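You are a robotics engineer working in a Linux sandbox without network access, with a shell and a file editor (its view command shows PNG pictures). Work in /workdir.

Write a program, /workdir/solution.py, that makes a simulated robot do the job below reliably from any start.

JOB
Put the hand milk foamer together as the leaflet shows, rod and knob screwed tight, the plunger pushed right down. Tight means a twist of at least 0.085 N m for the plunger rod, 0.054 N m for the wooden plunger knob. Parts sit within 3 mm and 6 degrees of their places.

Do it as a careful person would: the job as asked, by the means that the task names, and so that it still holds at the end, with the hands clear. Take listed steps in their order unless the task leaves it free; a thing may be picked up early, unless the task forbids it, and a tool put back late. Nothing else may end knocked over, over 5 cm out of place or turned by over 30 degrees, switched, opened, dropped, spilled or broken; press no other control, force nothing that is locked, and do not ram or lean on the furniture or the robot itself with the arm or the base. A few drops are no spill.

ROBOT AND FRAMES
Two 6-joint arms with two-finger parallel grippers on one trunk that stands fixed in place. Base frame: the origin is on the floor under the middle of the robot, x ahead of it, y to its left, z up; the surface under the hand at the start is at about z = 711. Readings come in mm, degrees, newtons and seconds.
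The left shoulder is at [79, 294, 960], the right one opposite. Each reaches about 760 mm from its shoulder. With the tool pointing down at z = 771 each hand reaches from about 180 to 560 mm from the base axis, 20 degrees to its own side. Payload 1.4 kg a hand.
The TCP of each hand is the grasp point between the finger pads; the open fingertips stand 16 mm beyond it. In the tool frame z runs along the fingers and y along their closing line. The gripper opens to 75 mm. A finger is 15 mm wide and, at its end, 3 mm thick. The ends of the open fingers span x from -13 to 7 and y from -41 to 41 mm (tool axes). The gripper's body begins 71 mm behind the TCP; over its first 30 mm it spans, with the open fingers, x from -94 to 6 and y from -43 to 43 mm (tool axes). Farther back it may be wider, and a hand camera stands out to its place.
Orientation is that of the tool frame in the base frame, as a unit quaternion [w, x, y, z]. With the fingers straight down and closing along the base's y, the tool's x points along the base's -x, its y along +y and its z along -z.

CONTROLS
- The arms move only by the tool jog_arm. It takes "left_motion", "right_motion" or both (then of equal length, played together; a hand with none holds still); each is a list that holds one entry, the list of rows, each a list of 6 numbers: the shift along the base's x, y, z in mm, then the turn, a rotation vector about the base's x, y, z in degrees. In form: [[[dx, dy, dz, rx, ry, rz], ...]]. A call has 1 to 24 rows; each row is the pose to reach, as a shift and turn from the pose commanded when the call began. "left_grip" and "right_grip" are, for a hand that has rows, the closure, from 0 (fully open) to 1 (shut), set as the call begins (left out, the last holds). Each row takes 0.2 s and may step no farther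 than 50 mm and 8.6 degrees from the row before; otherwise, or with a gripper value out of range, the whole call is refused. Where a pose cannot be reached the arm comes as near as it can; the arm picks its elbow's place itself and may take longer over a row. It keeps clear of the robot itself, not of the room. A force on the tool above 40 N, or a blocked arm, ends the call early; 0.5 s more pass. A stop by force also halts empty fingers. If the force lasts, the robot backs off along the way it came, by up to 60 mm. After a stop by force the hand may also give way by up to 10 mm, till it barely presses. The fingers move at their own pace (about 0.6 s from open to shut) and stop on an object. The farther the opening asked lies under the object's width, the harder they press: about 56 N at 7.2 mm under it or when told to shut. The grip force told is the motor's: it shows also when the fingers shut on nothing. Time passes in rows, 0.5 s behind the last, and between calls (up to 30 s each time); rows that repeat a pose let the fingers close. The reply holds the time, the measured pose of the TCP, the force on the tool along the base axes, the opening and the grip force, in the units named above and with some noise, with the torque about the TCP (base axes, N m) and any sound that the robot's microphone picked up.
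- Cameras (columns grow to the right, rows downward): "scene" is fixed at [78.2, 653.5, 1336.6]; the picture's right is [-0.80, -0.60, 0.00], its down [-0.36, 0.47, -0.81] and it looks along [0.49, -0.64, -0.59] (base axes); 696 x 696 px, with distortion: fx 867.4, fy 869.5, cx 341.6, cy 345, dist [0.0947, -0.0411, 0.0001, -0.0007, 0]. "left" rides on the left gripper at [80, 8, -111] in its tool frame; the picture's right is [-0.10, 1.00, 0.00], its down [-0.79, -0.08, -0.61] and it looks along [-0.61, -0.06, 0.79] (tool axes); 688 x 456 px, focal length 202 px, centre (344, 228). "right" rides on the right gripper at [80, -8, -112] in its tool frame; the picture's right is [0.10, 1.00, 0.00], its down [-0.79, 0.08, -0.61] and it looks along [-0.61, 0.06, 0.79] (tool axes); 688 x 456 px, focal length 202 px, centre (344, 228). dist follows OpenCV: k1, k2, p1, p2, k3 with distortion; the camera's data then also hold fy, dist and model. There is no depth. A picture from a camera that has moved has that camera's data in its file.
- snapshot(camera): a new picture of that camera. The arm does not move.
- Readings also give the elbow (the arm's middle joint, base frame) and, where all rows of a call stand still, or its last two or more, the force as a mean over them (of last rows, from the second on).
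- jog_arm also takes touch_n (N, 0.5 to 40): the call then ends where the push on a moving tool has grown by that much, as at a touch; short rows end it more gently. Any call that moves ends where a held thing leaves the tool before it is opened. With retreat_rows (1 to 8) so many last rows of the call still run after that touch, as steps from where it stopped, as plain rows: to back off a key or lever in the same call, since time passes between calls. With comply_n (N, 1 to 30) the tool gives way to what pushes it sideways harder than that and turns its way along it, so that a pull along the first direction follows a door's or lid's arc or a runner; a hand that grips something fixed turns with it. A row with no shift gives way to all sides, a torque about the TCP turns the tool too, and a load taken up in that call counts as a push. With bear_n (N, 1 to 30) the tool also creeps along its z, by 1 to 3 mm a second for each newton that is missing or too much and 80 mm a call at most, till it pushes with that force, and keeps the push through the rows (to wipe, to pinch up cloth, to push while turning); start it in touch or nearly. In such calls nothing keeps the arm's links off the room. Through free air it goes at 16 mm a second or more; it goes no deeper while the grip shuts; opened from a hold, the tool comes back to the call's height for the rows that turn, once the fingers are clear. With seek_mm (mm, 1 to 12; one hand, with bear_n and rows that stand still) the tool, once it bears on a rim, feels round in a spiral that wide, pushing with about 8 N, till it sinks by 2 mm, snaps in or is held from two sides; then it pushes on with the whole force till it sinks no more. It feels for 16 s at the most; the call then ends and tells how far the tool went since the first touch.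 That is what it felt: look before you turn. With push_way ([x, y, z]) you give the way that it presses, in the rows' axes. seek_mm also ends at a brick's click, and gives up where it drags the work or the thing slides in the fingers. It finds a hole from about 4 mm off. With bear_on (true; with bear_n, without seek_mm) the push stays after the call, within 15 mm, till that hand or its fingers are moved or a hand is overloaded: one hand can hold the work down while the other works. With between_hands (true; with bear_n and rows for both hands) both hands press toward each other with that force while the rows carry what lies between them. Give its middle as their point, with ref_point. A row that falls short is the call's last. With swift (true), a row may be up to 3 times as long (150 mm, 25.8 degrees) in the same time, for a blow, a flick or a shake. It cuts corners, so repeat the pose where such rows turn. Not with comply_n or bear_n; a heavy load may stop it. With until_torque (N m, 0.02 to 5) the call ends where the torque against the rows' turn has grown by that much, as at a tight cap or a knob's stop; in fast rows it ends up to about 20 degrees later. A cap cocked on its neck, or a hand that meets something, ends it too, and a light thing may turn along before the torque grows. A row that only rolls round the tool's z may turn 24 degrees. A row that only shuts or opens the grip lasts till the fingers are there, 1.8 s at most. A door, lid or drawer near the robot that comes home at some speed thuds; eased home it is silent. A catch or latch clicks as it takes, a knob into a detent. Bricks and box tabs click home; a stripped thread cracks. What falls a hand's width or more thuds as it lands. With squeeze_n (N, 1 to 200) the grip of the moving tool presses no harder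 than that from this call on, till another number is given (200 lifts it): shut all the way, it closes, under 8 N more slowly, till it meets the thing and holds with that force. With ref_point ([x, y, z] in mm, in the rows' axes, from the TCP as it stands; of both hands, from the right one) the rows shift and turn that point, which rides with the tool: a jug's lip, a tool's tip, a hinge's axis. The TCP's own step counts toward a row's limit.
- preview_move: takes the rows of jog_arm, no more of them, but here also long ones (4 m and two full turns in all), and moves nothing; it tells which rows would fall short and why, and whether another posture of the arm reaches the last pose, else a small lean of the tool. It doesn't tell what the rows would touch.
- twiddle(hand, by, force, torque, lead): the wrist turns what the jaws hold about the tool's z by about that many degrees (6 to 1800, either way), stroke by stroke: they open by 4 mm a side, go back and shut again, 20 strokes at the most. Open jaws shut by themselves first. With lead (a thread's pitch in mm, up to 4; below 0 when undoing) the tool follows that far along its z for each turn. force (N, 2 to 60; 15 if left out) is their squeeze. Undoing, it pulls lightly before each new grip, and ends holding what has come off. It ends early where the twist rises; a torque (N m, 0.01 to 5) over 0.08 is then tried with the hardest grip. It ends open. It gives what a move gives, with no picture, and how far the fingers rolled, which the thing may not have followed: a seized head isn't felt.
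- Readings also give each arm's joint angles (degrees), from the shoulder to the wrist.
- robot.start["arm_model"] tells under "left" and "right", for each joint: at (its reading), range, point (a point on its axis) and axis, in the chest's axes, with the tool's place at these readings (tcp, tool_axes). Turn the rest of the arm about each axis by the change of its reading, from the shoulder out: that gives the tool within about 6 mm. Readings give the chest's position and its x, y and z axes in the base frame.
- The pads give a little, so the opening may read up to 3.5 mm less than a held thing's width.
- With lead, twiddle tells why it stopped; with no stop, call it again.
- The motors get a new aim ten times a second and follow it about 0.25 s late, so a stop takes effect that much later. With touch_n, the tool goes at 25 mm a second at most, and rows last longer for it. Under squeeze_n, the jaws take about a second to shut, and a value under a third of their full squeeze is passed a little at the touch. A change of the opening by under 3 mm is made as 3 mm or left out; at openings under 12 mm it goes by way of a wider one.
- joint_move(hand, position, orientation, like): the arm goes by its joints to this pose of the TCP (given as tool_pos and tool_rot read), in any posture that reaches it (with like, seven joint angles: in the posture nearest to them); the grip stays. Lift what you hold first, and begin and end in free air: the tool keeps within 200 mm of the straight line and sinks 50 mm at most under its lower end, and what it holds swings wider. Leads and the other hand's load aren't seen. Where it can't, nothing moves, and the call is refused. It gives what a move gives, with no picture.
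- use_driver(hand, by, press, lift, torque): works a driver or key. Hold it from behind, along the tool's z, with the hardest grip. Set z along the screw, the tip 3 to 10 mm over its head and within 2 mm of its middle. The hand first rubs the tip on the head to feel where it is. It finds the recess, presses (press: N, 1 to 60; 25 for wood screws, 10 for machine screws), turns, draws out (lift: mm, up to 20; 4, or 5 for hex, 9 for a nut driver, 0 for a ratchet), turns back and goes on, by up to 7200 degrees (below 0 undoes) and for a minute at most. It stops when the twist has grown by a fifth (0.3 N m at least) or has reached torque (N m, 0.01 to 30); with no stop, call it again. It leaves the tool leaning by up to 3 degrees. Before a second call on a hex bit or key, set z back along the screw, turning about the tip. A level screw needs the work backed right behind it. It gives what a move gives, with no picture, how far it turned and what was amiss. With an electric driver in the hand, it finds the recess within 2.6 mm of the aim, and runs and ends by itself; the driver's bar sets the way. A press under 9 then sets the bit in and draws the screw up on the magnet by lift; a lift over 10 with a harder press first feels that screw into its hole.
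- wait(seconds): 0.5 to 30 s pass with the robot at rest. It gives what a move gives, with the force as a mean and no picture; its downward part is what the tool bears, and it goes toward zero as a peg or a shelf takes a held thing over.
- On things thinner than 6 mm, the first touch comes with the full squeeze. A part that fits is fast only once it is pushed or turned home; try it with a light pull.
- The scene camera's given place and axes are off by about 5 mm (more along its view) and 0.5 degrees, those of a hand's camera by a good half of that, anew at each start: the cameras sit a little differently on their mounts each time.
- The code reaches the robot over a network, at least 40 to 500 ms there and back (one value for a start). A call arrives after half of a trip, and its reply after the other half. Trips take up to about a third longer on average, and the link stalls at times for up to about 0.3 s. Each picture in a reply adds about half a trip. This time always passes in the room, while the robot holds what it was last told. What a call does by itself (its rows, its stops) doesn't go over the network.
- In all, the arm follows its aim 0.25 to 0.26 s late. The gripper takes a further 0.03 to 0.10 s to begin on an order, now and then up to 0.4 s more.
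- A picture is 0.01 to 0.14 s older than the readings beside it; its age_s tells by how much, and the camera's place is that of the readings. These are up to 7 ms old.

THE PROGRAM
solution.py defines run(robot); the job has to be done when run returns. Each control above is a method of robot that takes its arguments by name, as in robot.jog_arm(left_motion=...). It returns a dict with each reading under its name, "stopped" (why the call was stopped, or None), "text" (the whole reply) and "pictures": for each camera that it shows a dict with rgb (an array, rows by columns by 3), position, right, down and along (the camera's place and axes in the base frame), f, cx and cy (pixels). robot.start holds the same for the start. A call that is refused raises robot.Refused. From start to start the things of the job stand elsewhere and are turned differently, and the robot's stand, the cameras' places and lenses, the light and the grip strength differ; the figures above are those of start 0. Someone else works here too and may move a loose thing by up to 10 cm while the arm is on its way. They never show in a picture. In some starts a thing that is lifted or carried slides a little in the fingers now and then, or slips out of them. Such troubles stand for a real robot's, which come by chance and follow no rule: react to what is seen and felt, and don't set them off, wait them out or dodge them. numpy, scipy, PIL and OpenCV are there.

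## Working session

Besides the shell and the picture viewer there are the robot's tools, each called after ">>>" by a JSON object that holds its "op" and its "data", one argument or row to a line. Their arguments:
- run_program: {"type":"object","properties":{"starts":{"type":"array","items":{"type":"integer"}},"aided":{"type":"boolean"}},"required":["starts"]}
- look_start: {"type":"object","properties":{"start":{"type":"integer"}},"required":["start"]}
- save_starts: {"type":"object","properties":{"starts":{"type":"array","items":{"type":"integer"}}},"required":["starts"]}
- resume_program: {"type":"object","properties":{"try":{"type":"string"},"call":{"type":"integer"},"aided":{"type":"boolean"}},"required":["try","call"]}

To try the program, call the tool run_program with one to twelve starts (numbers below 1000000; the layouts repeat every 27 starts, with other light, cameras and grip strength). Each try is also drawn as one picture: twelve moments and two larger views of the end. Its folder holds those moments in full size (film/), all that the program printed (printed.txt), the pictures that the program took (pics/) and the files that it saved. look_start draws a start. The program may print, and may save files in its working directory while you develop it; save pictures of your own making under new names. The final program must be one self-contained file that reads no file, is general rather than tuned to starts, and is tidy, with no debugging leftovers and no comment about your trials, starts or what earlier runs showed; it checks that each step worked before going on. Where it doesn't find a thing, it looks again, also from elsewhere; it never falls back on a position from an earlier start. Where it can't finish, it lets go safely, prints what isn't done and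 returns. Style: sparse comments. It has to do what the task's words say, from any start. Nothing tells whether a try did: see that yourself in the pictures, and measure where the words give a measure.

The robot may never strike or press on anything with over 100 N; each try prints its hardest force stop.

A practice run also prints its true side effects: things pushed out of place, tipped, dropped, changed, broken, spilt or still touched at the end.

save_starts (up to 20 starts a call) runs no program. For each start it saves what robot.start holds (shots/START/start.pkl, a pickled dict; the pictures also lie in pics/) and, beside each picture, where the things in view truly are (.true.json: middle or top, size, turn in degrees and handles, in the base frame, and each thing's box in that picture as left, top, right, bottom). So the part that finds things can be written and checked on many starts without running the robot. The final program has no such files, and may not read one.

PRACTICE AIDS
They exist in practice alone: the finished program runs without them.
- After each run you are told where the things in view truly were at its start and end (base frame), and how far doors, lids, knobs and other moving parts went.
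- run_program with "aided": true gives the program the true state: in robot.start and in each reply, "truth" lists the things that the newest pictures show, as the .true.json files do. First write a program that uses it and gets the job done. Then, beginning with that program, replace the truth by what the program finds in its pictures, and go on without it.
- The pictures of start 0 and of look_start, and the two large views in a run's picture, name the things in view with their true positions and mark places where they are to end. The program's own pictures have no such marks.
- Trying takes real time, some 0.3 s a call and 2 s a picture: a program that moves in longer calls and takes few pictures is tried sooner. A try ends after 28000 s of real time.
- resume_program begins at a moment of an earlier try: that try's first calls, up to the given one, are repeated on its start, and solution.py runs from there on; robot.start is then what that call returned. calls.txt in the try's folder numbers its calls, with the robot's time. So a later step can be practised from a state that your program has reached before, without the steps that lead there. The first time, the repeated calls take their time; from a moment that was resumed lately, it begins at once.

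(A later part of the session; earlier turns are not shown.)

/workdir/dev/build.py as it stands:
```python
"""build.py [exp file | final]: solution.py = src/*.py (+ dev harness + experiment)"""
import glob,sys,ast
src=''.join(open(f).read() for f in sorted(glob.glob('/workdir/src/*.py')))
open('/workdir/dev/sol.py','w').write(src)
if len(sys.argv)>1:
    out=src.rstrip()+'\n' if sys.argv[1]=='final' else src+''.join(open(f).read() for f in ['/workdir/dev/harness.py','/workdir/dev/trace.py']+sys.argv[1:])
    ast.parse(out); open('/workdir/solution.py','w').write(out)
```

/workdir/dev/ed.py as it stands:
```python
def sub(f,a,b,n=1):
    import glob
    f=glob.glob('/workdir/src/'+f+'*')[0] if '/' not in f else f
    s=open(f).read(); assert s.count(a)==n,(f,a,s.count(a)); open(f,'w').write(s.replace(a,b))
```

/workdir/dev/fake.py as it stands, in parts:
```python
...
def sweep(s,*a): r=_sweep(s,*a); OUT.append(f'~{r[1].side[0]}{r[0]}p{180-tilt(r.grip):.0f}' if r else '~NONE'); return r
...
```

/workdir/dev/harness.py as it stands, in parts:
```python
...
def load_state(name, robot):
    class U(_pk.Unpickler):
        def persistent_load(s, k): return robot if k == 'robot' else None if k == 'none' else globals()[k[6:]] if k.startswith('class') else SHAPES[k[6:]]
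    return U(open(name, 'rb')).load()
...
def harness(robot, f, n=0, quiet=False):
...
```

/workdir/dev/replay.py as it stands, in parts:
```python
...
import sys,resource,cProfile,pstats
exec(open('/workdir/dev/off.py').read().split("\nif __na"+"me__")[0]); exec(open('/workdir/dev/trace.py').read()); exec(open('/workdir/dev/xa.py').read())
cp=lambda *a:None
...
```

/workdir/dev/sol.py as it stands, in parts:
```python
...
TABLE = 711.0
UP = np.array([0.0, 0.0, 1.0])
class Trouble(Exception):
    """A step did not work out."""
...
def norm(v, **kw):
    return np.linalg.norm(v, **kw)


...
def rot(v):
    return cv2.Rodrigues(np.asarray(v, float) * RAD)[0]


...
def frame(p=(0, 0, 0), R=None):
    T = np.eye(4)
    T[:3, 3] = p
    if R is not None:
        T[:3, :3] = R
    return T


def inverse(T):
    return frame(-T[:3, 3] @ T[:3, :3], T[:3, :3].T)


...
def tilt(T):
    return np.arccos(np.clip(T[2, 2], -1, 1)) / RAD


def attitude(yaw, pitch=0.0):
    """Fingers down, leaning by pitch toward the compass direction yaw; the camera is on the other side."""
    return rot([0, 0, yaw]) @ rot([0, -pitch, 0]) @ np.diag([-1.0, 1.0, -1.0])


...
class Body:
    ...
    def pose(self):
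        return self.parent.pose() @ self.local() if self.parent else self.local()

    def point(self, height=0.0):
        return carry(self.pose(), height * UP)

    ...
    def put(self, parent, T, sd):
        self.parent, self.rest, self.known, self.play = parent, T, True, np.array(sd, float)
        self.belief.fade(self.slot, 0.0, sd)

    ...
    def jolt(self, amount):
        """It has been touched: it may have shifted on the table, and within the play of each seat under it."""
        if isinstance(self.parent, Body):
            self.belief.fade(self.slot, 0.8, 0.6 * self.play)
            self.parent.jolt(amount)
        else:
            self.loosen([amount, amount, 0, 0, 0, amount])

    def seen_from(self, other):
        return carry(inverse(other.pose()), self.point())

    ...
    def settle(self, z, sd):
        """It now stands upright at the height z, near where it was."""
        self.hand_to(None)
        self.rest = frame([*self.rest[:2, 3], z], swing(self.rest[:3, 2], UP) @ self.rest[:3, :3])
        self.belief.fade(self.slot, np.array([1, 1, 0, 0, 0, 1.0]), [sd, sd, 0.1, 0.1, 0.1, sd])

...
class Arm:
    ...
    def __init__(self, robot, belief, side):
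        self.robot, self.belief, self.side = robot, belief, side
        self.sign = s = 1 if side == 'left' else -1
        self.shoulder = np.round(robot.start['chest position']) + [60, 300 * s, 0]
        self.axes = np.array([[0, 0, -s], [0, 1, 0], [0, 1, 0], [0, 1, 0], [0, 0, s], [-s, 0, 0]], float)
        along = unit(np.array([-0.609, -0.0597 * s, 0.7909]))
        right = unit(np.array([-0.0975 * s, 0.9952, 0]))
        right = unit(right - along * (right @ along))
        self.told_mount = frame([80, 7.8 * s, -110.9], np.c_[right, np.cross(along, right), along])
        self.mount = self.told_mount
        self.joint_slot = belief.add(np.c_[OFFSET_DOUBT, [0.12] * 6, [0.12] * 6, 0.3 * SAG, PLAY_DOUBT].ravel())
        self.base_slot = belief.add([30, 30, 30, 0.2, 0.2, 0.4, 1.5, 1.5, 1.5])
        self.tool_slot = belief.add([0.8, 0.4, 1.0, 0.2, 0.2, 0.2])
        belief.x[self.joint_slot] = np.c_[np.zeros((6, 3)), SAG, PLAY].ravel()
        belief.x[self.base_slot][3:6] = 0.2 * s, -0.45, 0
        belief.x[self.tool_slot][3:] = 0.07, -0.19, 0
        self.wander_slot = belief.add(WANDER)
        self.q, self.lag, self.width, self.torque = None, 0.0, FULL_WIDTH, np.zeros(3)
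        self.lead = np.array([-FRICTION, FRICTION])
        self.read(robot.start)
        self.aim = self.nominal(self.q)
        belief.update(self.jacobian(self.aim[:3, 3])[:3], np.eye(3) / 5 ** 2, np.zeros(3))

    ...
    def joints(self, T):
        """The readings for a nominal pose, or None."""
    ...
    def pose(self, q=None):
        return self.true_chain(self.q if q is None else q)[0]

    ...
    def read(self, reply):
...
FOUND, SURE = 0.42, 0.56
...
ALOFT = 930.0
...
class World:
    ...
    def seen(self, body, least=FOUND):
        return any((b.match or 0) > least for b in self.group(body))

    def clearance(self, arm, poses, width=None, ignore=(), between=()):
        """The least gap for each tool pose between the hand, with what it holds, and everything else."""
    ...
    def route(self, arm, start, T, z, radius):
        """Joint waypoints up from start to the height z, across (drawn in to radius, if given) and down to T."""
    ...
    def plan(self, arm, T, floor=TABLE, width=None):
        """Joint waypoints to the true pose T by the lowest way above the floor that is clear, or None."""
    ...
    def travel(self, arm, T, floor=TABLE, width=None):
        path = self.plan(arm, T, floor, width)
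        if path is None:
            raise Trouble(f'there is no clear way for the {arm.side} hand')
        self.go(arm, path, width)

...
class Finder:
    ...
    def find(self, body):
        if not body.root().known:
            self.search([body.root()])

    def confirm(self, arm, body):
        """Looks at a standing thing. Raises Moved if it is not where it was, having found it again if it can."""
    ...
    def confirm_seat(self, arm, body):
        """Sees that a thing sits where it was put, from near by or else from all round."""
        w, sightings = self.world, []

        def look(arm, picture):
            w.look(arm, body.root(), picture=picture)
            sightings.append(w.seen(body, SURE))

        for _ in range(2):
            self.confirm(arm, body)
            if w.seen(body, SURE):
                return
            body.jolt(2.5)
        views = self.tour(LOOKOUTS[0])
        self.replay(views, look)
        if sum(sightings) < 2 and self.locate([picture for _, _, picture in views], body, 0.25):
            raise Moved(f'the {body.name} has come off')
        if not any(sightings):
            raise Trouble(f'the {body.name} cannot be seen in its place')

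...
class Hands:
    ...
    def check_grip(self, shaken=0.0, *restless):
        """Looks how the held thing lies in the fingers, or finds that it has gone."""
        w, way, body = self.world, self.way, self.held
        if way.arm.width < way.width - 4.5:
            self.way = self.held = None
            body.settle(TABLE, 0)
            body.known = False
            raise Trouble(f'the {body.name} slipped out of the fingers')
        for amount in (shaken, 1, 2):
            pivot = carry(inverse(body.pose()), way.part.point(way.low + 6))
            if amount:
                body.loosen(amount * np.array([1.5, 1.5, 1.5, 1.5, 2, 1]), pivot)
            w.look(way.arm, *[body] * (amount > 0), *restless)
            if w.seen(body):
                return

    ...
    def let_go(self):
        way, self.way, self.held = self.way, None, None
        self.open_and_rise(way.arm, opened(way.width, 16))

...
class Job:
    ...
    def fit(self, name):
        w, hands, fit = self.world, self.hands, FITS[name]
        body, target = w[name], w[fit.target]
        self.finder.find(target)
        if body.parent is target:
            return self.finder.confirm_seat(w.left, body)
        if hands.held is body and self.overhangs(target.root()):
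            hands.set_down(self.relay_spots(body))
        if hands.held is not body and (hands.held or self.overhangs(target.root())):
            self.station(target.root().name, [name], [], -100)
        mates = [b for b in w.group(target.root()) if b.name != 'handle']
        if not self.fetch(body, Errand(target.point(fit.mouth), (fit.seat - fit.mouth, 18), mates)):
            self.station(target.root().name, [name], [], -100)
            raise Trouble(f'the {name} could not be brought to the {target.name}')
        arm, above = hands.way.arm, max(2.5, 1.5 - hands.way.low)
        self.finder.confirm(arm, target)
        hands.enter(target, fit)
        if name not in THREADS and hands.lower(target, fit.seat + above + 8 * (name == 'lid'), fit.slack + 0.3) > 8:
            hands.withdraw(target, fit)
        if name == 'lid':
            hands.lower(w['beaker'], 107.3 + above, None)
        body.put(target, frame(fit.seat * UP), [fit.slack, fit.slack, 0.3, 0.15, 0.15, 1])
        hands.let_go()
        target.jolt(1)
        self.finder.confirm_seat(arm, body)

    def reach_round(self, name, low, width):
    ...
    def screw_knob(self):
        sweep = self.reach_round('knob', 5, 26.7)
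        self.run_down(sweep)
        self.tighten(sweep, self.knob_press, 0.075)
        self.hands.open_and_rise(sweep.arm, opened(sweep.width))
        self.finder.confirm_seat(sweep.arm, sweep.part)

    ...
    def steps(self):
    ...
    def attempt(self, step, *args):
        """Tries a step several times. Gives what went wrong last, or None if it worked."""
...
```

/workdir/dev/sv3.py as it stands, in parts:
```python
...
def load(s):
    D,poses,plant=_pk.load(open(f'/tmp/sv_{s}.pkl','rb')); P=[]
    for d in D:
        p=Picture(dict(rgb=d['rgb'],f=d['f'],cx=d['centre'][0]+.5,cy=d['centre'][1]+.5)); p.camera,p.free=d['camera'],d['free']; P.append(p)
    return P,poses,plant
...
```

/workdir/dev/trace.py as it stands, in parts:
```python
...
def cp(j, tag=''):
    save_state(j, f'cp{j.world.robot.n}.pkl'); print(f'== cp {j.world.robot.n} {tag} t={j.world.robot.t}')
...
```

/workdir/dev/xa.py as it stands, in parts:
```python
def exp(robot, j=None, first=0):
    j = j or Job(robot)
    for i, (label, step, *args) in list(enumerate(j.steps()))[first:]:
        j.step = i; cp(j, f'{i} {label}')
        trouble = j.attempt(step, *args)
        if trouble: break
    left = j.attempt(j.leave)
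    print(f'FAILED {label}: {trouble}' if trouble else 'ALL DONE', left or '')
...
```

```bash
cd /workdir && ls runs/034_start115 runs/034_start115/pics && cat runs/034_start115/calls.txt | cut -c1-200 | tail -22
```

```text
runs/034_start115:
calls.txt
film
film.png
pics
printed.txt
solution.py

runs/034_start115/pics:
000_left.json
000_left.png
000_right.json
000_right.png
000_scene.json
000_scene.png
004_left.json
004_left.png
006_left.json
006_left.png
009_left.json
009_left.png
013_right.json
013_right.png
015_right.json
015_right.png
018_right.json
018_right.png
022_left.json
022_left.png
024_left.json
024_left.png
027_left.json
027_left.png
029_left.json
029_left.png
032_left.json
032_left.png
035_left.json
035_left.png
040_left.json
040_left.png
043_left.json
043_left.png
046_left.json
046_left.png
048_left.json
048_left.png
055_left.json
055_left.png
060_left.json
060_left.png
25 80.0 s snapshot
26 81.7 s jog_arm
27 84.3 s jog_arm
28 84.7 s snapshot
29 94.4 s jog_arm
30 99.3 s jog_arm
31 99.7 s snapshot
32 102.5 s jog_arm
33 102.9 s snapshot
34 105.3 s jog_arm
35 105.7 s snapshot
36 108.1 s jog_arm
37 108.4 s snapshot
38 111.1 s jog_arm
39 113.4 s jog_arm
40 115.9 s jog_arm
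41 118.1 s jog_arm
42 118.5 s snapshot
43 121.2 s jog_arm
44 122.4 s jog_arm
45 125.1 s jog_arm
46 125.5 s snapshot
```

View /workdir/runs/034_start115/film.png

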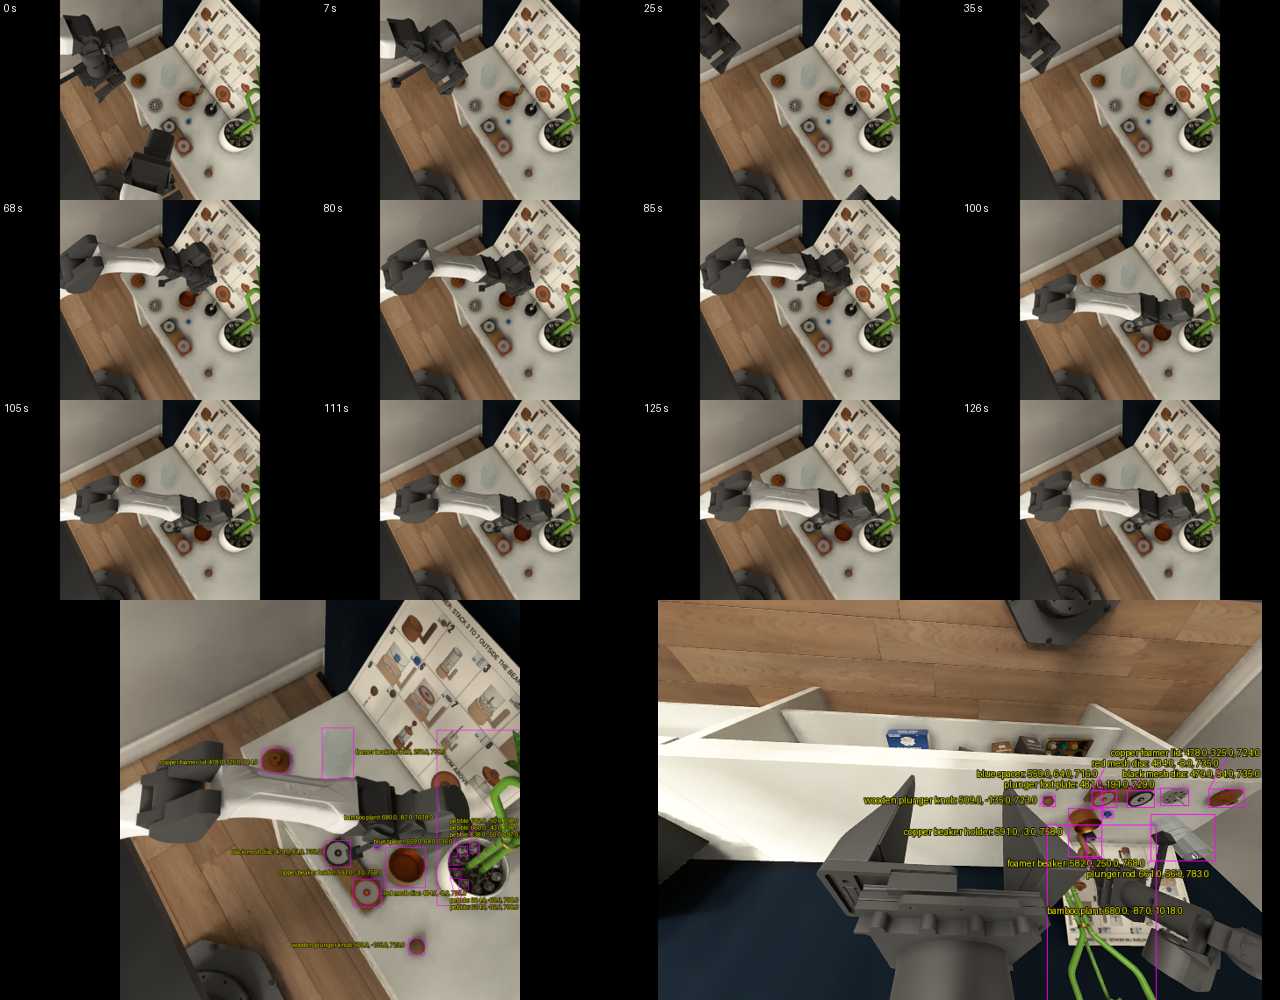

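View /workdir/runs/034_start123/film.png

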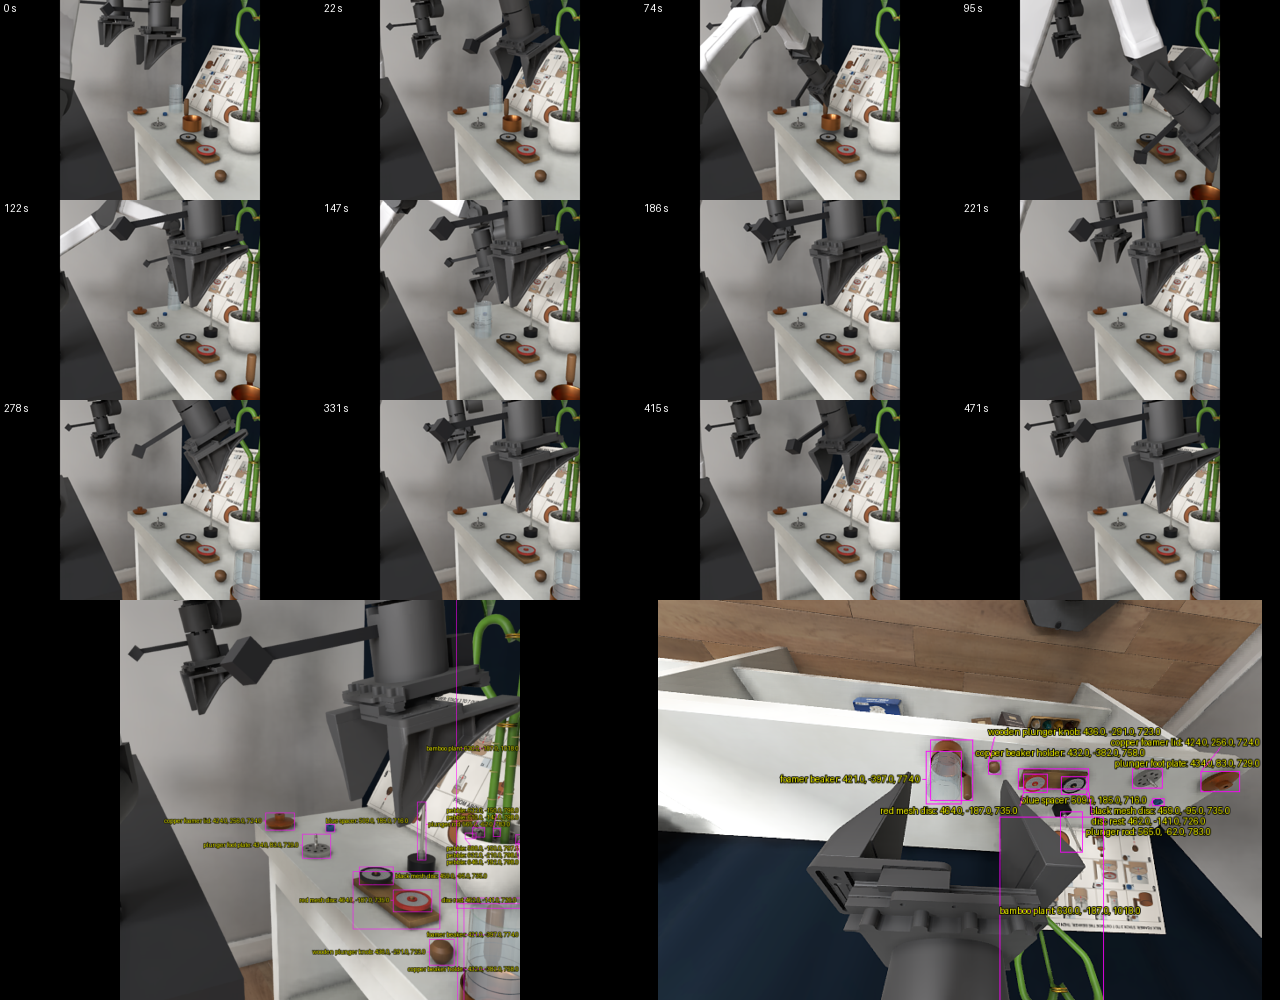

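```bash
cd /workdir && ls runs/034_start123/pics/*.png | sed 's/.*\///' | tr '\n' ' '; sed -n 55,110p runs/034_start123/calls.txt | tr '\n' ';'
```

```text
000_left.png 000_right.png 000_scene.png 004_left.png 006_left.png 009_left.png 013_right.png 015_right.png 018_right.png 023_right.png 025_right.png 028_right.png 032_right.png 036_right.png 038_right.png 041_right.png 043_right.png 049_right.png 054_right.png 058_left.png 061_left.png 063_left.png 067_left.png 069_left.png 072_left.png 080_left.png 085_left.png 089_right.png 091_right.png 093_right.png 097_right.png 103_left.png 106_left.png 108_left.png 112_right.png 114_right.png 116_right.png 120_left.png 122_left.png 125_left.png 128_right.png 131_right.png 133_right.png 137_right.png 138_right.png 141_left.png 143_left.png 146_left.png 149_right.png 151_right.png 154_right.png 157_left.png 159_left.png 162_left.png 165_right.png 167_right.png 169_right.png 173_right.png 174_right.png 177_left.png 180_left.png 182_left.png 185_right.png 187_right.png 190_right.png 193_left.png 195_left.png 197_left.png 201_right.png 203_right.png 205_right.png 209_right.png 210_right.png 213_left.png 215_left.png 217_left.png 221_right.png 223_right.png 225_right.png 228_left.png 230_left.png 233_left.png 236_right.png 238_right.png 240_right.png 244_right.png 245_right.png 55 126.9 s snapshot;56 129.3 s jog_arm;57 129.3 s snapshot;58 131.5 s jog_arm;59 133.5 s jog_arm;60 135.5 s jog_arm;61 137.4 s jog_arm;62 139.4 s jog_arm;63 141.4 s jog_arm;64 141.5 s snapshot;65 143.7 s jog_arm;66 144.6 s jog_arm;67 147.0 s jog_arm;68 147.1 s snapshot;69 153.7 s jog_arm;70 158.3 s jog_arm;71 158.4 s snapshot;72 160.7 s jog_arm;73 160.7 s snapshot;74 163.0 s jog_arm;75 163.1 s snapshot;76 164.7 s jog_arm;77 167.1 s jog_arm;78 167.2 s snapshot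;79 174.4 s jog_arm;80 176.1 s jog_arm;81 179.5 s jog_arm;82 182.7 s jog_arm;83 182.8 s snapshot;84 186.2 s jog_arm;85 186.3 s snapshot;86 190.9 s jog_arm;87 191.0 s snapshot;88 194.2 s jog_arm;89 197.4 s jog_arm;90 197.5 s snapshot;91 201.0 s jog_arm;92 201.0 s snapshot;93 206.1 s jog_arm;94 206.2 s snapshot;95 209.4 s jog_arm;96 214.1 s jog_arm;97 214.1 s snapshot;98 217.9 s jog_arm;99 218.0 s snapshot;100 221.2 s jog_arm;101 221.3 s snapshot;102 225.8 s jog_arm;103 228.9 s jog_arm;104 228.9 s snapshot;105 233.3 s jog_arm;106 233.4 s snapshot;107 236.6 s jog_arm;108 236.7 s snapshot;109 241.0 s jog_arm;110 246.8 s jog_arm;
```

```bash
cd /workdir && cat > dev/xb.py <<'E'
LAST = 2
def exp(robot, j=None, first=0):
    j = j or Job(robot)
    for i, (label, step, *args) in list(enumerate(j.steps()))[first:LAST]:
        j.step = i; cp(j, f'{i} {label}')
        trouble = j.attempt(step, *args)
        if trouble: break
    cp(j, 'end')
    print(f'FAILED {label}: {trouble}' if trouble else 'ALL DONE')
def run(robot): harness(robot, exp, quiet=True)
E
sed -i "s/    left = j.attempt(j.leave)/    cp(j, 'end'); left = j.attempt(j.leave)/" dev/xa.py; python3 dev/build.py dev/xb.py; cat dev/fake.py; cat dev/fakeall.sh
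```

```text
"""offline planning test with an ideal robot: python3 dev/fake.py 0,1,2 [v]"""
import sys,pickle,json,glob,time,os,subprocess
os.chdir('/workdir'); src=''.join(open(f).read() for f in sorted(glob.glob('src/*.py')))+open('dev/harness.py').read()
exec(compile(src,'sol','exec'))
V=len(sys.argv)>2
def truth_of(s):
    t={}
    for k in (s+27,s):
        for f in glob.glob(f'shots/{k}/pics/*.true.json'):
            j=json.load(open(f)); j=j['things'] if isinstance(j,dict) else j
            for x in j: t[x['name']]=x
    return t
class R:
    Refused=KeyboardInterrupt
    def __init__(s,n): s.start=pickle.load(open(f'shots/{n}/start.pkl','rb')); s.truth=truth_of(n); s.n=0; s.t=0
def follow(s,way,*a,**k):
    if k.get('width'): s.width=k['width']
    s.q=way[-1]; return dict(stopped=None)
def inch(s,at,shift,turn=(0,0,0),**k):
    H=JOB.hands
    if H.held and H.held.name in THREADS and JOB.world[FITS[H.held.name].target].known:
        f=FITS[H.held.name]; p=H.held.seen_from(JOB.world[f.target])
        if norm(p[:2])<5: shift=np.r_[shift[:2],max(shift[2],f.seat-p[2])]
    q=s.solve(shifted(s.pose(),shift))
    if q is None: raise Trouble('inch')
    s.q=q
def grip(s,width,**k): s.width=width
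def shut(s,arm,part,width,sq): arm.width=width
Arm.follow,Arm.inch,Arm.grip,Arm.lean,Hands.shut=follow,inch,grip,lambda *a,**k:0,shut
Arm.picture=lambda s:type("P",(),dict(maps={}))()
def look(s,arm,*a,**k):
    for b in s.present(): b.match=1.; b.score=.5
World.look=look; World.snap=lambda *a,**k:None; World.compare=lambda *a:(0,1); World.calibrate=lambda *a:0
def survey(s):
    w=s.world; t=w.robot.truth
    if 'bamboo plant' not in t: t['bamboo plant']=dict(centre=PLANTS[N%27])
    s.tour(LOOKOUTS[0])
    init_from_truth(w,t); w.fixtures={}
    if not w['stand'].known: w['stand'].put(None,shifted(w['rod'].pose(),-6*UP),np.ones(6))
    w['rod'].put(w['stand'],frame(6*UP),np.ones(6))
    for a in w.arms: a.torque=np.array([0,0,.2])
    x,y=t['bamboo plant']['centre'][:2]; w.fixtures['plant']=PLANT,frame([x-4,y+4,TABLE])
    Finder.table_beyond=staticmethod(lambda p,line,way: (line[0,0]-(x-250)-3) if way[0] else (y+487-3-line[0,1]))
    s.find_bounds([]); s.find_rest()
Finder.survey=survey
PLANTS={20:(630,-187),25:(680,-137),26:(680,-187)}
_take,_down,_sweep,_bring=Hands.take,Hands.set_down,Hands.sweep,Hands.bring
def take(s,b,e): _take(s,b,e); way=s.way; OUT.append(f'{b.name[:3]}{"H" if way.part.name=="handle" else ""}:{way.arm.side[0].upper()}{way.pitch}/{way.merit:.0f}')
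def down(s,spots): b=s.held; _down(s,spots); OUT.append('>(%d,%d)'%tuple(b.point()[:2]))
def sweep(s,*a): r=_sweep(s,*a); OUT.append(f'~{r[1].side[0]}{r[0]}p{180-tilt(r.grip):.0f}' if r else '~NONE'); return r
Hands.take,Hands.set_down,Hands.sweep=take,down,sweep
for N in (range(27) if sys.argv[1]=='all' else eval('['+sys.argv[1]+']')):
    OUT=[]; t0=time.time(); JOB=Job(R(N))
    try:
        for label,f,*a in JOB.steps(): f(*a)
        JOB.leave()
    except Trouble as e:
        OUT.append(f'FAIL {label}: {e}')
        if V: print(_tb.format_exc()[-600:])
    print(N,' '.join(OUT),f'[{time.time()-t0:.0f}s]',flush=True)
cd /workdir; (python3 dev/fake.py 0,1,2,3,4,5,6,7,8,9,10,11,12,13 > /tmp/f1.txt 2>&1 &  python3 dev/fake.py 14,15,16,17,18,19,20,21,22,23,24,25,26 > /tmp/f2.txt 2>&1; wait); cat /tmp/f1.txt /tmp/f2.txt
```

>>> {"op": "run_program", "data": {
  "starts": [115],
  "aided": true
}}

```text
start 115: the program ran to its end; ended at 194 s after 79 calls; force stops 0; side effects: none; picture: runs/035_start115/film.png
truly, at the start (base frame, mm): copper beaker holder middle [617.0, 137.0, 758.0], turned -4.0 degrees; foamer beaker middle [582.0, 250.0, 768.0], turned -125.0 degrees; plunger foot plate middle [481.0, 191.0, 729.0], turned 85.0 degrees; black mesh disc middle [479.0, 84.0, 735.0], turned -87.0 degrees; blue spacer middle [559.0, 64.0, 716.0], turned 146.0 degrees; red mesh disc middle [484.0, -8.0, 735.0], turned -87.0 degrees; copper foamer lid middle [478.0, 325.0, 724.0], turned 115.0 degrees; plunger rod middle [661.0, 56.0, 783.0], turned -102.0 degrees; wooden plunger knob middle [509.0, -135.0, 723.0], turned -80.0 degrees; disc rest middle [481.0, 38.0, 726.0], turned -87.0 degrees; pebble middle [624.0, -92.0,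 798.0], turned 42.0 degrees; pebble middle [624.0, -69.0, 798.0], turned -61.0 degrees; pebble middle [638.0, -50.0, 797.0], turned -4.0 degrees; pebble middle [638.0, -110.0, 797.0], turned -70.0 degrees; bamboo plant middle [680.0, -87.0, 1018.0], turned -80.0 degrees; pebble middle [660.0, -43.0, 798.0], turned -12.0 degrees
truly, at the end (base frame, mm): copper beaker holder middle [478.0, -308.0, 758.0], turned -26.0 degrees; foamer beaker middle [582.0, 250.0, 768.0], turned -125.0 degrees; plunger foot plate middle [481.0, 191.0, 729.0], turned 85.0 degrees; black mesh disc middle [479.0, 84.0, 735.0], turned -87.0 degrees; blue spacer middle [559.0, 64.0, 716.0], turned 146.0 degrees; red mesh disc middle [484.0, -8.0, 735.0], turned -87.0 degrees; copper foamer lid middle [478.0, 325.0, 724.0], turned 115.0 degrees; plunger rod middle [661.0, 56.0, 783.0], turned -102.0 degrees; wooden plunger knob middle [509.0, -135.0, 723.0], turned -80.0 degrees; pebble middle [638.0, -111.0, 797.0], turned -70.0 degrees; pebble middle [624.0, -92.0, 798.0], turned 42.0 degrees; pebble middle [660.0, -118.0, 797.0], turned -75.0 degrees; pebble middle [624.0, -69.0, 798.0], turned -61.0 degrees; pebble middle [682.0, -111.0, 798.0], turned -47.0 degrees; bamboo plant middle [680.0, -87.0, 1018.0], turned -80.0 degrees; pebble middle [638.0, -50.0, 797.0], turned -4.0 degrees
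ALL DONE
real 212 sim 193.7 calls 79
```

```bash
cd /workdir && cut -c1-170 runs/035_start115/trace.txt | grep -v 'stops so far'; cat > /tmp/t.py <<'E'
exec(open('/workdir/dev/off.py').read().split("\nif __na"+"me__")[0])
j=load_state('/workdir/runs/035_start115/cp15.pkl',None); w=j.world
d=json.load(open('/workdir/runs/034_start115/pics/060_left.json'))
print({k:d[k] for k in ('position','right','down','along')})
C=frame(d['position'],np.c_[d['right'],d['down'],d['along']]); arm=w.left
T=C@inverse(arm.told_mount); arm.q=arm.joints(T); print(arm.q, arm.pose()[:3,3], 180-tilt(arm.pose()))
R=rot([0,0,10]); w['holder'].put(None,frame(np.array([591,-3,711.])-17.5*R[:,0],R),np.ones(6))
print({k:v[1][:3,3] for k,v in w.fixtures.items()})
arm.width=32
P=frame([290,380,960],attitude(0,10)); start=arm.pose()
print('start gap',w.clearance(arm,[start]), w.plan(arm,P,ALOFT) is not None, w.plan(arm,P,TABLE) is not None)
for z in (start[2,3],880,930,980):
  for radius in (None,420):
    r=w.route(arm,start,P,z,radius)
    if r: print(z,radius,w.clearance(arm,[arm.pose(q) for q in r[0]]).round(0), w.clearance(arm,[arm.pose(q) for q in np.linspace(r[1][0],r[1][1],8)]).round(0))
    else: print(z,radius,None)
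E
python3 /tmp/t.py
```

```text
== cp 0 0 finding the parts t=0
[15] survey err 2 2 3 8 8 4 2 2 4 3 3 bounds (431,677,399)
== cp 15 1 setting out the holder t=38.9
[24] took holder hol l45 w 67.4 tilt3 m86 s49 @(590,140,717)t3
[27] brought (563,-2,721) tilt4 m80 s43 @(568,-6,717)t2
[42] down holder (574,-5,711) (572,-4,711) @(574,-6,711)
Setback: the holder is still too far away
[61] took holder hol r30 w 67.4 tilt3 m79 s41 @(566,-7,713)t3
[64] brought (459,-298,724) tilt1 m76 s50 @(461,-300,721)t3
[79] down holder (470,-299,711) (460,-300,711) @(462,-300,711)
== cp 79 end t=193.7
ALL DONE
{'position': [496.2, 42.8, 857.2], 'right': [0.3244, 0.9281, 0.1829], 'down': [0.0307, -0.2036, 0.9786], 'along': [0.9454, -0.3118, -0.0946]}
[ 31.57  62.19  52.31  20.02 106.12   6.54] [618.8    8.55 829.18] 44.26953699466284
{'plant': array([674., -80., 711.]), 'back': array([701.7,   0. , 711. ]), 'rest': array([479.23,  39.89, 711.  ]), 'black peg': array([477.22,  85.59, 711.  ]), 'red peg': array([481.24,  -5.81, 711.  ])}
start gap [1.98] False True
829.1752440408541 None [2.] [  2.  29.  64.  75. 110. 168. 229. 266.]
829.1752440408541 420 [2.] [ 2. 18. 27. 51. 75. 82. 76. 78.]
880 None [  2. -12. -19.] [-19.  46.  94. 102. 129. 178. 235. 266.]
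880 420 [  2. -12. -19.] [-19.  -1.  21.  48.  79. 113. 130. 127.]
930 None [  3. -12. -12.  -9.  -7.  -4.] [ -4.  46. 109. 126. 147. 189. 240. 266.]
930 420 [  3. -12. -12.  -9.  -7.  -4.] [ -4.  14.  35.  49.  73. 102. 136. 172.]
980 None [  1. -12.  -8.  -4.  -1.   3.   3.  -1.] [ -1.  42. 111. 162. 178. 211. 257. 283.]
980 420 [  1. -12.  -8.  -4.  -1.   3.   3.  -1.] [ -1.   2.  23.  47.  73. 102. 132. 164.]
```

```bash
cd /workdir && python3 - <<'E'
exec(open('dev/ed.py').read())
sub('d_',"""        path = self.plan(arm, T, floor, width)
        if path is None:
            raise Trouble(f'there is no clear way""","""        path = self.plan(arm, T, floor, width) or floor > TABLE and self.plan(arm, T, TABLE, width)
        if not path:
            raise Trouble(f'there is no clear way""")
sub('f_',"""            self.way = self.held = None
            body.settle(TABLE, 0)
            body.known = False
""","""            body.settle(TABLE, 0)
            body.known = False
            self.let_go()
""")
E
grep -n "def confirm_seat" -A22 src/e_finder.py | head -5; python3 - <<'E'
import json,glob
for f in sorted(glob.glob('/workdir/runs/034_start123/pics/1[01]*.json'))[:8]:
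    d=json.load(open(f)); print(f[-16:],d['position'])
E
sed -n 1,12p runs/030_start11/trace.txt | cut -c1-200
```

```text
178:    def confirm_seat(self, arm, body):
179-        """Sees that a thing sits where it was put, from near by or else from all round."""
180-        w, sightings = self.world, []
181-
182-        def look(arm, picture):
cs/103_left.json [281.2, 268.9, 1022.8]
cs/106_left.json [310.7, 244.2, 1050.6]
cs/108_left.json [256.5, 265.5, 1017.5]
s/112_right.json [293.8, -269.6, 1022.4]
s/114_right.json [326.7, -241.7, 1055.6]
s/116_right.json [262.5, -265.1, 1015.8]
== cp 0 0 finding the parts t=0
== cp 15 1 setting out the holder t=30.2
[24|49] took holder handle left 15 w 17.1 local [-34.31  36.88  90.1 ] tilt 1.5 m 0.83
[26|52] brought holder [454.32 268.1  729.03] local [-34.49  36.91  90.41] tilt 1.3 w 17.1 true [441.0, 258.0] z[727.0, 831.0] t4 y-147
  [30] heard: thud
  refind holder [221.44 -15.01  20.  ] by 780.5 {'lid': np.float64(0.6458333333333334), 'black disc': np.float64(0.8739495798319328), 'red disc': np.float64(0.8431372549019608), 'stand': np.float64(0.
Trying again: holder
Trying again: no hand can get at the holder
Trying again: no hand can get at the holder
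Trying again: no hand can get at the holder
Trying again: no hand can get at the holder
Trying again: no hand can get at the holder
```

```bash
cd /workdir && grep -h "down " runs/03[0-3]_*/trace.txt | awk '{print $3}' | sort | uniq -c; grep -h "down rod\|down knob\|down spacer" runs/03[0-3]_*/trace.txt | cut -c1-150; grep -h Setback runs/03[2-4]_*/{trace,printed}.txt 2>/dev/null| sort | uniq -c | sort -rn; time bash dev/fakeall.sh | cut -c1-260
```

```text
     11 beaker
      7 black
     26 holder
      2 lid
     22 plate
     12 red
     13 rod
      1 spacer
[627] down rod (408,92,711) (406,95,711) @(403,95,711)
[654] down rod (404,90,711) (404,90,711) @(403,92,711)
[681] down rod (408,92,711) (406,93,711) @(405,96,711)
[709] down rod (408,92,711) (406,94,711) @(405,96,711)
[743] down rod (407,90,711) (400,95,711) @(400,97,711)
[770] down rod (408,92,711) (409,96,711) @(407,109,711)
[799] down rod (408,92,711) (405,91,711) @(406,97,711)
[825] down rod (408,92,711) (405,95,711) @(404,98,711)
[847] down rod (408,92,711) (411,93,711) @(410,96,711)
[876] down rod (408,92,711) (416,90,711) @(407,104,711)
[901] down rod (408,92,711) (406,94,711) @(405,97,711)
[928] down rod (408,92,711) (409,90,711) @(410,99,711)
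[951] down rod (408,92,711) (389,105,711) @(412,96,710)t23
[208] down spacer (409,2,711) (408,3,711) @(409,1,711)
      8 Setback: there is no clear way for the left hand
      4 Setback: the rod cannot be brought to its place
      4 Setback: the red disc cannot be brought to its place
      4 Setback: the plate cannot be seen standing on the table
      4 Setback: the beaker is not where it was
      3 Setback: the rod does not go on the plate
      3 Setback: the holder is not where it was
      2 Setback: the spacer does not go on the plate
      2 Setback: the rod stands aside
      2 Setback: the plate is not where it was
      2 Setback: the fingers missed the rod
      1 Setback: there was no room to turn the rod
      1 Setback: the spacer is not where it was
      1 Setback: the rod slipped out of the fingers
      1 Setback: the right hand was stopped on its way
      1 Setback: the right arm cannot reach
      1 Setback: the plate has crept to the edge of the table
      1 Setback: the lid is not where it was
      1 Setback: the left hand was stopped on its way
      1 Setback: the knob is not where it was
      1 Setback: the holder is still too far away
      1 Setback: the beaker slipped out of the fingers
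0 holH:L30/32 >(469,182) bea:L15/34 bla:L0/30 spa:L0/35 red:L15/28 rod:L45/29 ~l210p0 ~l110p20 pla:L30/32 lid:L15/34 kno:L45/29 ~l210p0 [29s]
1 holH:R45/32 >(471,-403) bea:L30/32 >(468,-27) bea:R15/34 pla:R30/26 >(464,-270) bla:R30/21 spa:R30/30 red:R0/24 rod:R45/29 ~r210p0 ~r60p20 pla:R30/32 lid:L15/34 >(468,13) lid:R15/34 kno:R15/34 ~r210p0 [30s]
2 holH:R30/32 >(421,-373) bea:L15/33 >(418,2) bea:R15/34 pla:R15/30 >(414,-258) bla:R0/30 spa:R0/33 red:R0/30 rod:R45/27 ~r210p0 ~r60p20 pla:R15/32 lid:R45/29 kno:R15/34 ~r210p0 [35s]
3 bea:L15/34 bla:R45/23 spa:L0/32 red:L30/26 rod:L30/32 ~l210p0 ~l40p20 pla:L30/32 lid:L15/33 kno:L30/32 ~l180p15 [25s]
4 holH:R45/32 >(471,-391) bea:L45/29 >(596,-3) bea:R45/28 pla:R30/29 >(464,-258) bla:R15/24 spa:L15/33 >(458,0) spa:R15/33 red:R0/27 rod:R45/28 ~r210p0 ~r60p20 pla:R30/32 lid:R45/29 kno:R15/33 ~r210p0 [26s]
5 holH:R45/32 >(421,-365) bea:L30/32 >(546,34) bea:R45/29 bla:L0/29 spa:L15/34 red:L30/26 rod:L45/29 ~l210p0 ~l60p20 pla:R45/29 lid:L0/37 >(418,141) lid:R30/32 kno:R15/34 ~r210p0 [27s]
6 holH:L45/29 >(471,-91) bea:L30/32 pla:L0/36 >(464,264) bla:L0/29 spa:L0/35 red:L30/26 rod:L45/29 ~l210p0 ~l70p20 pla:L45/29 lid:L45/29 kno:R30/30 ~r180p15 [21s]
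7 hol:L45/18 >(471,-229) bea:L45/29 >(572,-3) bea:R45/28 bla:L0/30 spa:L30/32 red:L30/26 rod:L45/25 ~l210p0 ~l50p20 pla:R45/25 lid:L30/29 >(580,1) lid:R45/29 kno:R15/33 ~r210p0 [24s]
8 holH:L15/36 >(435,230) bea:L15/34 pla:L0/31 >(364,136) bla:L0/30 spa:L0/34 red:L15/27 rod:L30/32 ~l210p0 ~l50p20 pla:L30/32 lid:L45/28 kno:L30/32 ~l210p0 [29s]
9 holH:R45/32 >(421,-425) bea:L30/32 >(418,4) bea:R15/33 pla:R30/32 >(414,-274) bla:R0/31 spa:R30/32 red:R0/30 rod:R45/24 ~r210p0 ~r50p20 pla:R30/32 lid:R45/24 kno:R0/28 ~r210p0 [28s]
10 holH:R45/31 >(371,-413) bea:L30/32 >(520,52) bea:R30/30 pla:R15/33 >(372,-262) bla:R0/29 spa:R30/31 red:R0/31 rod:R30/30 ~r210p0 ~r50p20 pla:R15/32 lid:R45/28 kno:R15/34 ~r210p0 [39s]
11 holH:L0/36 >(471,262) bea:L45/28 pla:L30/31 >(464,366) bla:L15/27 spa:L0/36 red:L30/26 rod:L45/29 ~l210p0 ~l60p20 pla:L30/32 lid:L15/34 kno:L45/29 ~l210p0 [21s]
12 holH:L15/37 >(371,308) bea:L15/33 bla:L0/31 spa:L0/35 red:L15/29 rod:L30/32 ~l210p0 ~l70p20 pla:L15/33 lid:L0/32 kno:L30/31 ~l210p0 [27s]
13 holH:R45/32 >(421,-337) bea:L30/32 >(458,2) bea:R15/33 pla:R45/28 >(414,-426) bla:R0/28 spa:R0/36 red:R0/29 rod:R30/32 ~r210p0 ~r40p20 pla:R15/32 lid:R45/29 kno:R15/32 ~r210p0 [35s]
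14 holH:R30/33 >(421,-409) bea:R45/29 pla:R15/31 >(414,-282) bla:R0/27 spa:L15/34 >(408,0) spa:R0/35 red:R0/30 rod:R30/31 ~r210p0 ~r60p20 pla:R30/32 lid:R45/29 kno:R15/34 ~r210p0 [35s]
15 holH:R45/31 >(421,-407) bea:L30/32 >(418,-1) bea:R15/34 bla:L30/26 spa:L0/35 red:R30/25 rod:L45/29 ~l210p0 ~l50p20 pla:R30/32 lid:R45/25 kno:R15/34 ~r210p0 [29s]
16 holH:L30/35 >(371,30) bea:L15/33 pla:R15/16 >(372,-412) bla:R30/26 spa:R45/27 red:R0/30 rod:R30/30 ~r210p0 ~r210p20 pla:R30/32 lid:L15/34 kno:R15/34 ~l210p0 [38s]
17 holH:R45/30 >(421,-427) bea:R45/21 pla:R0/35 >(414,-288) bla:R0/30 spa:R30/32 red:R0/30 rod:R30/29 ~r210p0 ~r50p20 pla:R30/32 lid:R30/32 kno:R0/30 ~r210p0 [27s]
18 holH:R15/36 >(371,86) bea:L15/34 bla:R0/30 spa:R0/22 red:R0/30 rod:R15/33 ~r210p0 ~r30p20 pla:L30/32 lid:L15/32 kno:R30/32 ~l210p0 [30s]
19 holH:L45/30 >(421,258) bea:L30/32 bla:L30/26 spa:L30/32 red:R30/26 rod:R30/32 ~l210p0 ~l30p20 pla:L15/32 lid:L0/31 kno:L45/29 ~l210p0 [23s]
20 holH:R45/29 >(421,-323) bea:L15/33 >(529,118) bea:R45/28 pla:R0/29 >(414,-238) bla:R0/27 spa:L45/29 red:R0/29 rod:R30/32 ~r210p0 ~r60p20 pla:R15/32 lid:R45/29 kno:R15/32 ~r210p0 [30s]
21 holH:R30/34 >(371,-429) bea:R45/28 pla:L0/36 >(364,-1) bla:R0/31 spa:R0/35 red:R0/30 rod:R45/28 ~l210p0 ~l50p20 pla:R15/32 lid:R30/32 kno:R15/34 ~r210p0 [34s]
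22 holH:R45/32 >(371,-427) bea:R45/22 pla:R0/35 >(364,-270) bla:R0/31 spa:R0/29 red:R0/31 rod:R30/31 ~r210p0 ~r60p20 pla:R15/32 lid:R30/32 kno:R45/28 ~r210p0 [34s]
23 holH:R45/27 >(421,-303) bea:L30/32 >(418,-131) bea:R0/36 bla:L0/31 spa:L15/34 red:L15/28 rod:L30/32 ~l210p0 ~l60p20 pla:R45/29 lid:L0/37 >(418,173) lid:R30/30 kno:R15/34 ~r210p0 [28s]
24 holH:R45/27 >(421,-391) bea:L15/34 >(418,-39) bea:R15/34 pla:R15/34 >(414,-252) bla:R15/28 spa:L45/28 red:R0/30 rod:R30/32 ~r210p0 ~r70p20 pla:R15/32 lid:R45/29 kno:R15/34 ~r210p0 [29s]
25 holH:R45/31 >(471,-327) bea:L45/29 >(468,96) bea:R30/32 pla:R45/27 >(464,-212) bla:R45/22 spa:L45/27 red:R15/28 rod:R45/29 ~r210p0 ~r60p20 pla:R30/32 lid:L0/36 >(468,137) lid:R45/29 kno:R15/32 ~r210p0 [26s]
26 holH:R45/12 >(471,-329) bea:L30/32 >(468,46) bea:R30/31 pla:R45/24 >(464,-244) bla:R45/19 spa:R45/28 red:R0/29 rod:R45/27 ~r210p0 ~r60p20 pla:R30/32 lid:L0/36 >(468,87) lid:R30/32 kno:R15/31 ~r210p0 [27s]
real	6m36.538s
user	12m3.795s
sys	0m1.579s
```

```bash
cd /workdir && python3 - <<'E'
exec(open('dev/ed.py').read())
sub('e_','''    def confirm_seat(self, arm, body):
        """Sees that a thing sits where it was put, from near by or else from all round."""
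        w, sightings = self.world, []
''','''    def confirm_seat(self, body):
        """Sees that a thing sits where it was put, from near by or else from all round."""
        w, sightings = self.world, []
        nearest = min(w.arms, key=lambda arm: norm(arm.pose()[:3, 3] - body.point()))
''')
sub('e_','''            self.confirm(arm, body)
            if w.seen(body, SURE):''','''            self.confirm(nearest, body)
            if w.seen(body, SURE):''')
sub('g_','''        self.finder.find(target)
        if body.parent is target:
            return self.finder.confirm_seat(w.left, body)
''','''        seated = target, frame(fit.seat * UP), [fit.slack, fit.slack, 0.3, 0.15, 0.15, 1]
        self.finder.find(target)
        # What has slipped out of the fingers right over its seat may have fallen into place.
        if not body.known and norm(body.seen_from(target)[:2]) < 15:
            body.put(*seated)
            target.jolt(3)
        if body.parent is target:
            return self.finder.confirm_seat(body)
''')
sub('g_','''        body.put(target, frame(fit.seat * UP), [fit.slack, fit.slack, 0.3, 0.15, 0.15, 1])
''','''        body.put(*seated)
''')
sub('g_','''        self.finder.confirm_seat(arm, body)
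''','''        self.finder.confirm_seat(body)
''')
sub('g_','''self.finder.confirm_seat(sweep.arm, sweep.part)''','''self.finder.confirm_seat(sweep.part)''')
sub('g_','''        arm, above = hands.way.arm, max(2.5, 1.5 - hands.way.low)
        self.finder.confirm(arm, target)
''','''        above = max(2.5, 1.5 - hands.way.low)
        self.finder.confirm(hands.way.arm, target)
''')
E
python3 dev/build.py dev/xa.py && python3 dev/fake.py 3
```

```text
3 bea:L15/34 bla:R45/23 spa:L0/32 red:L30/26 rod:L30/32 ~l210p0 ~l40p20 pla:L30/32 lid:L15/33 kno:L30/32 ~l180p15 [23s]
```

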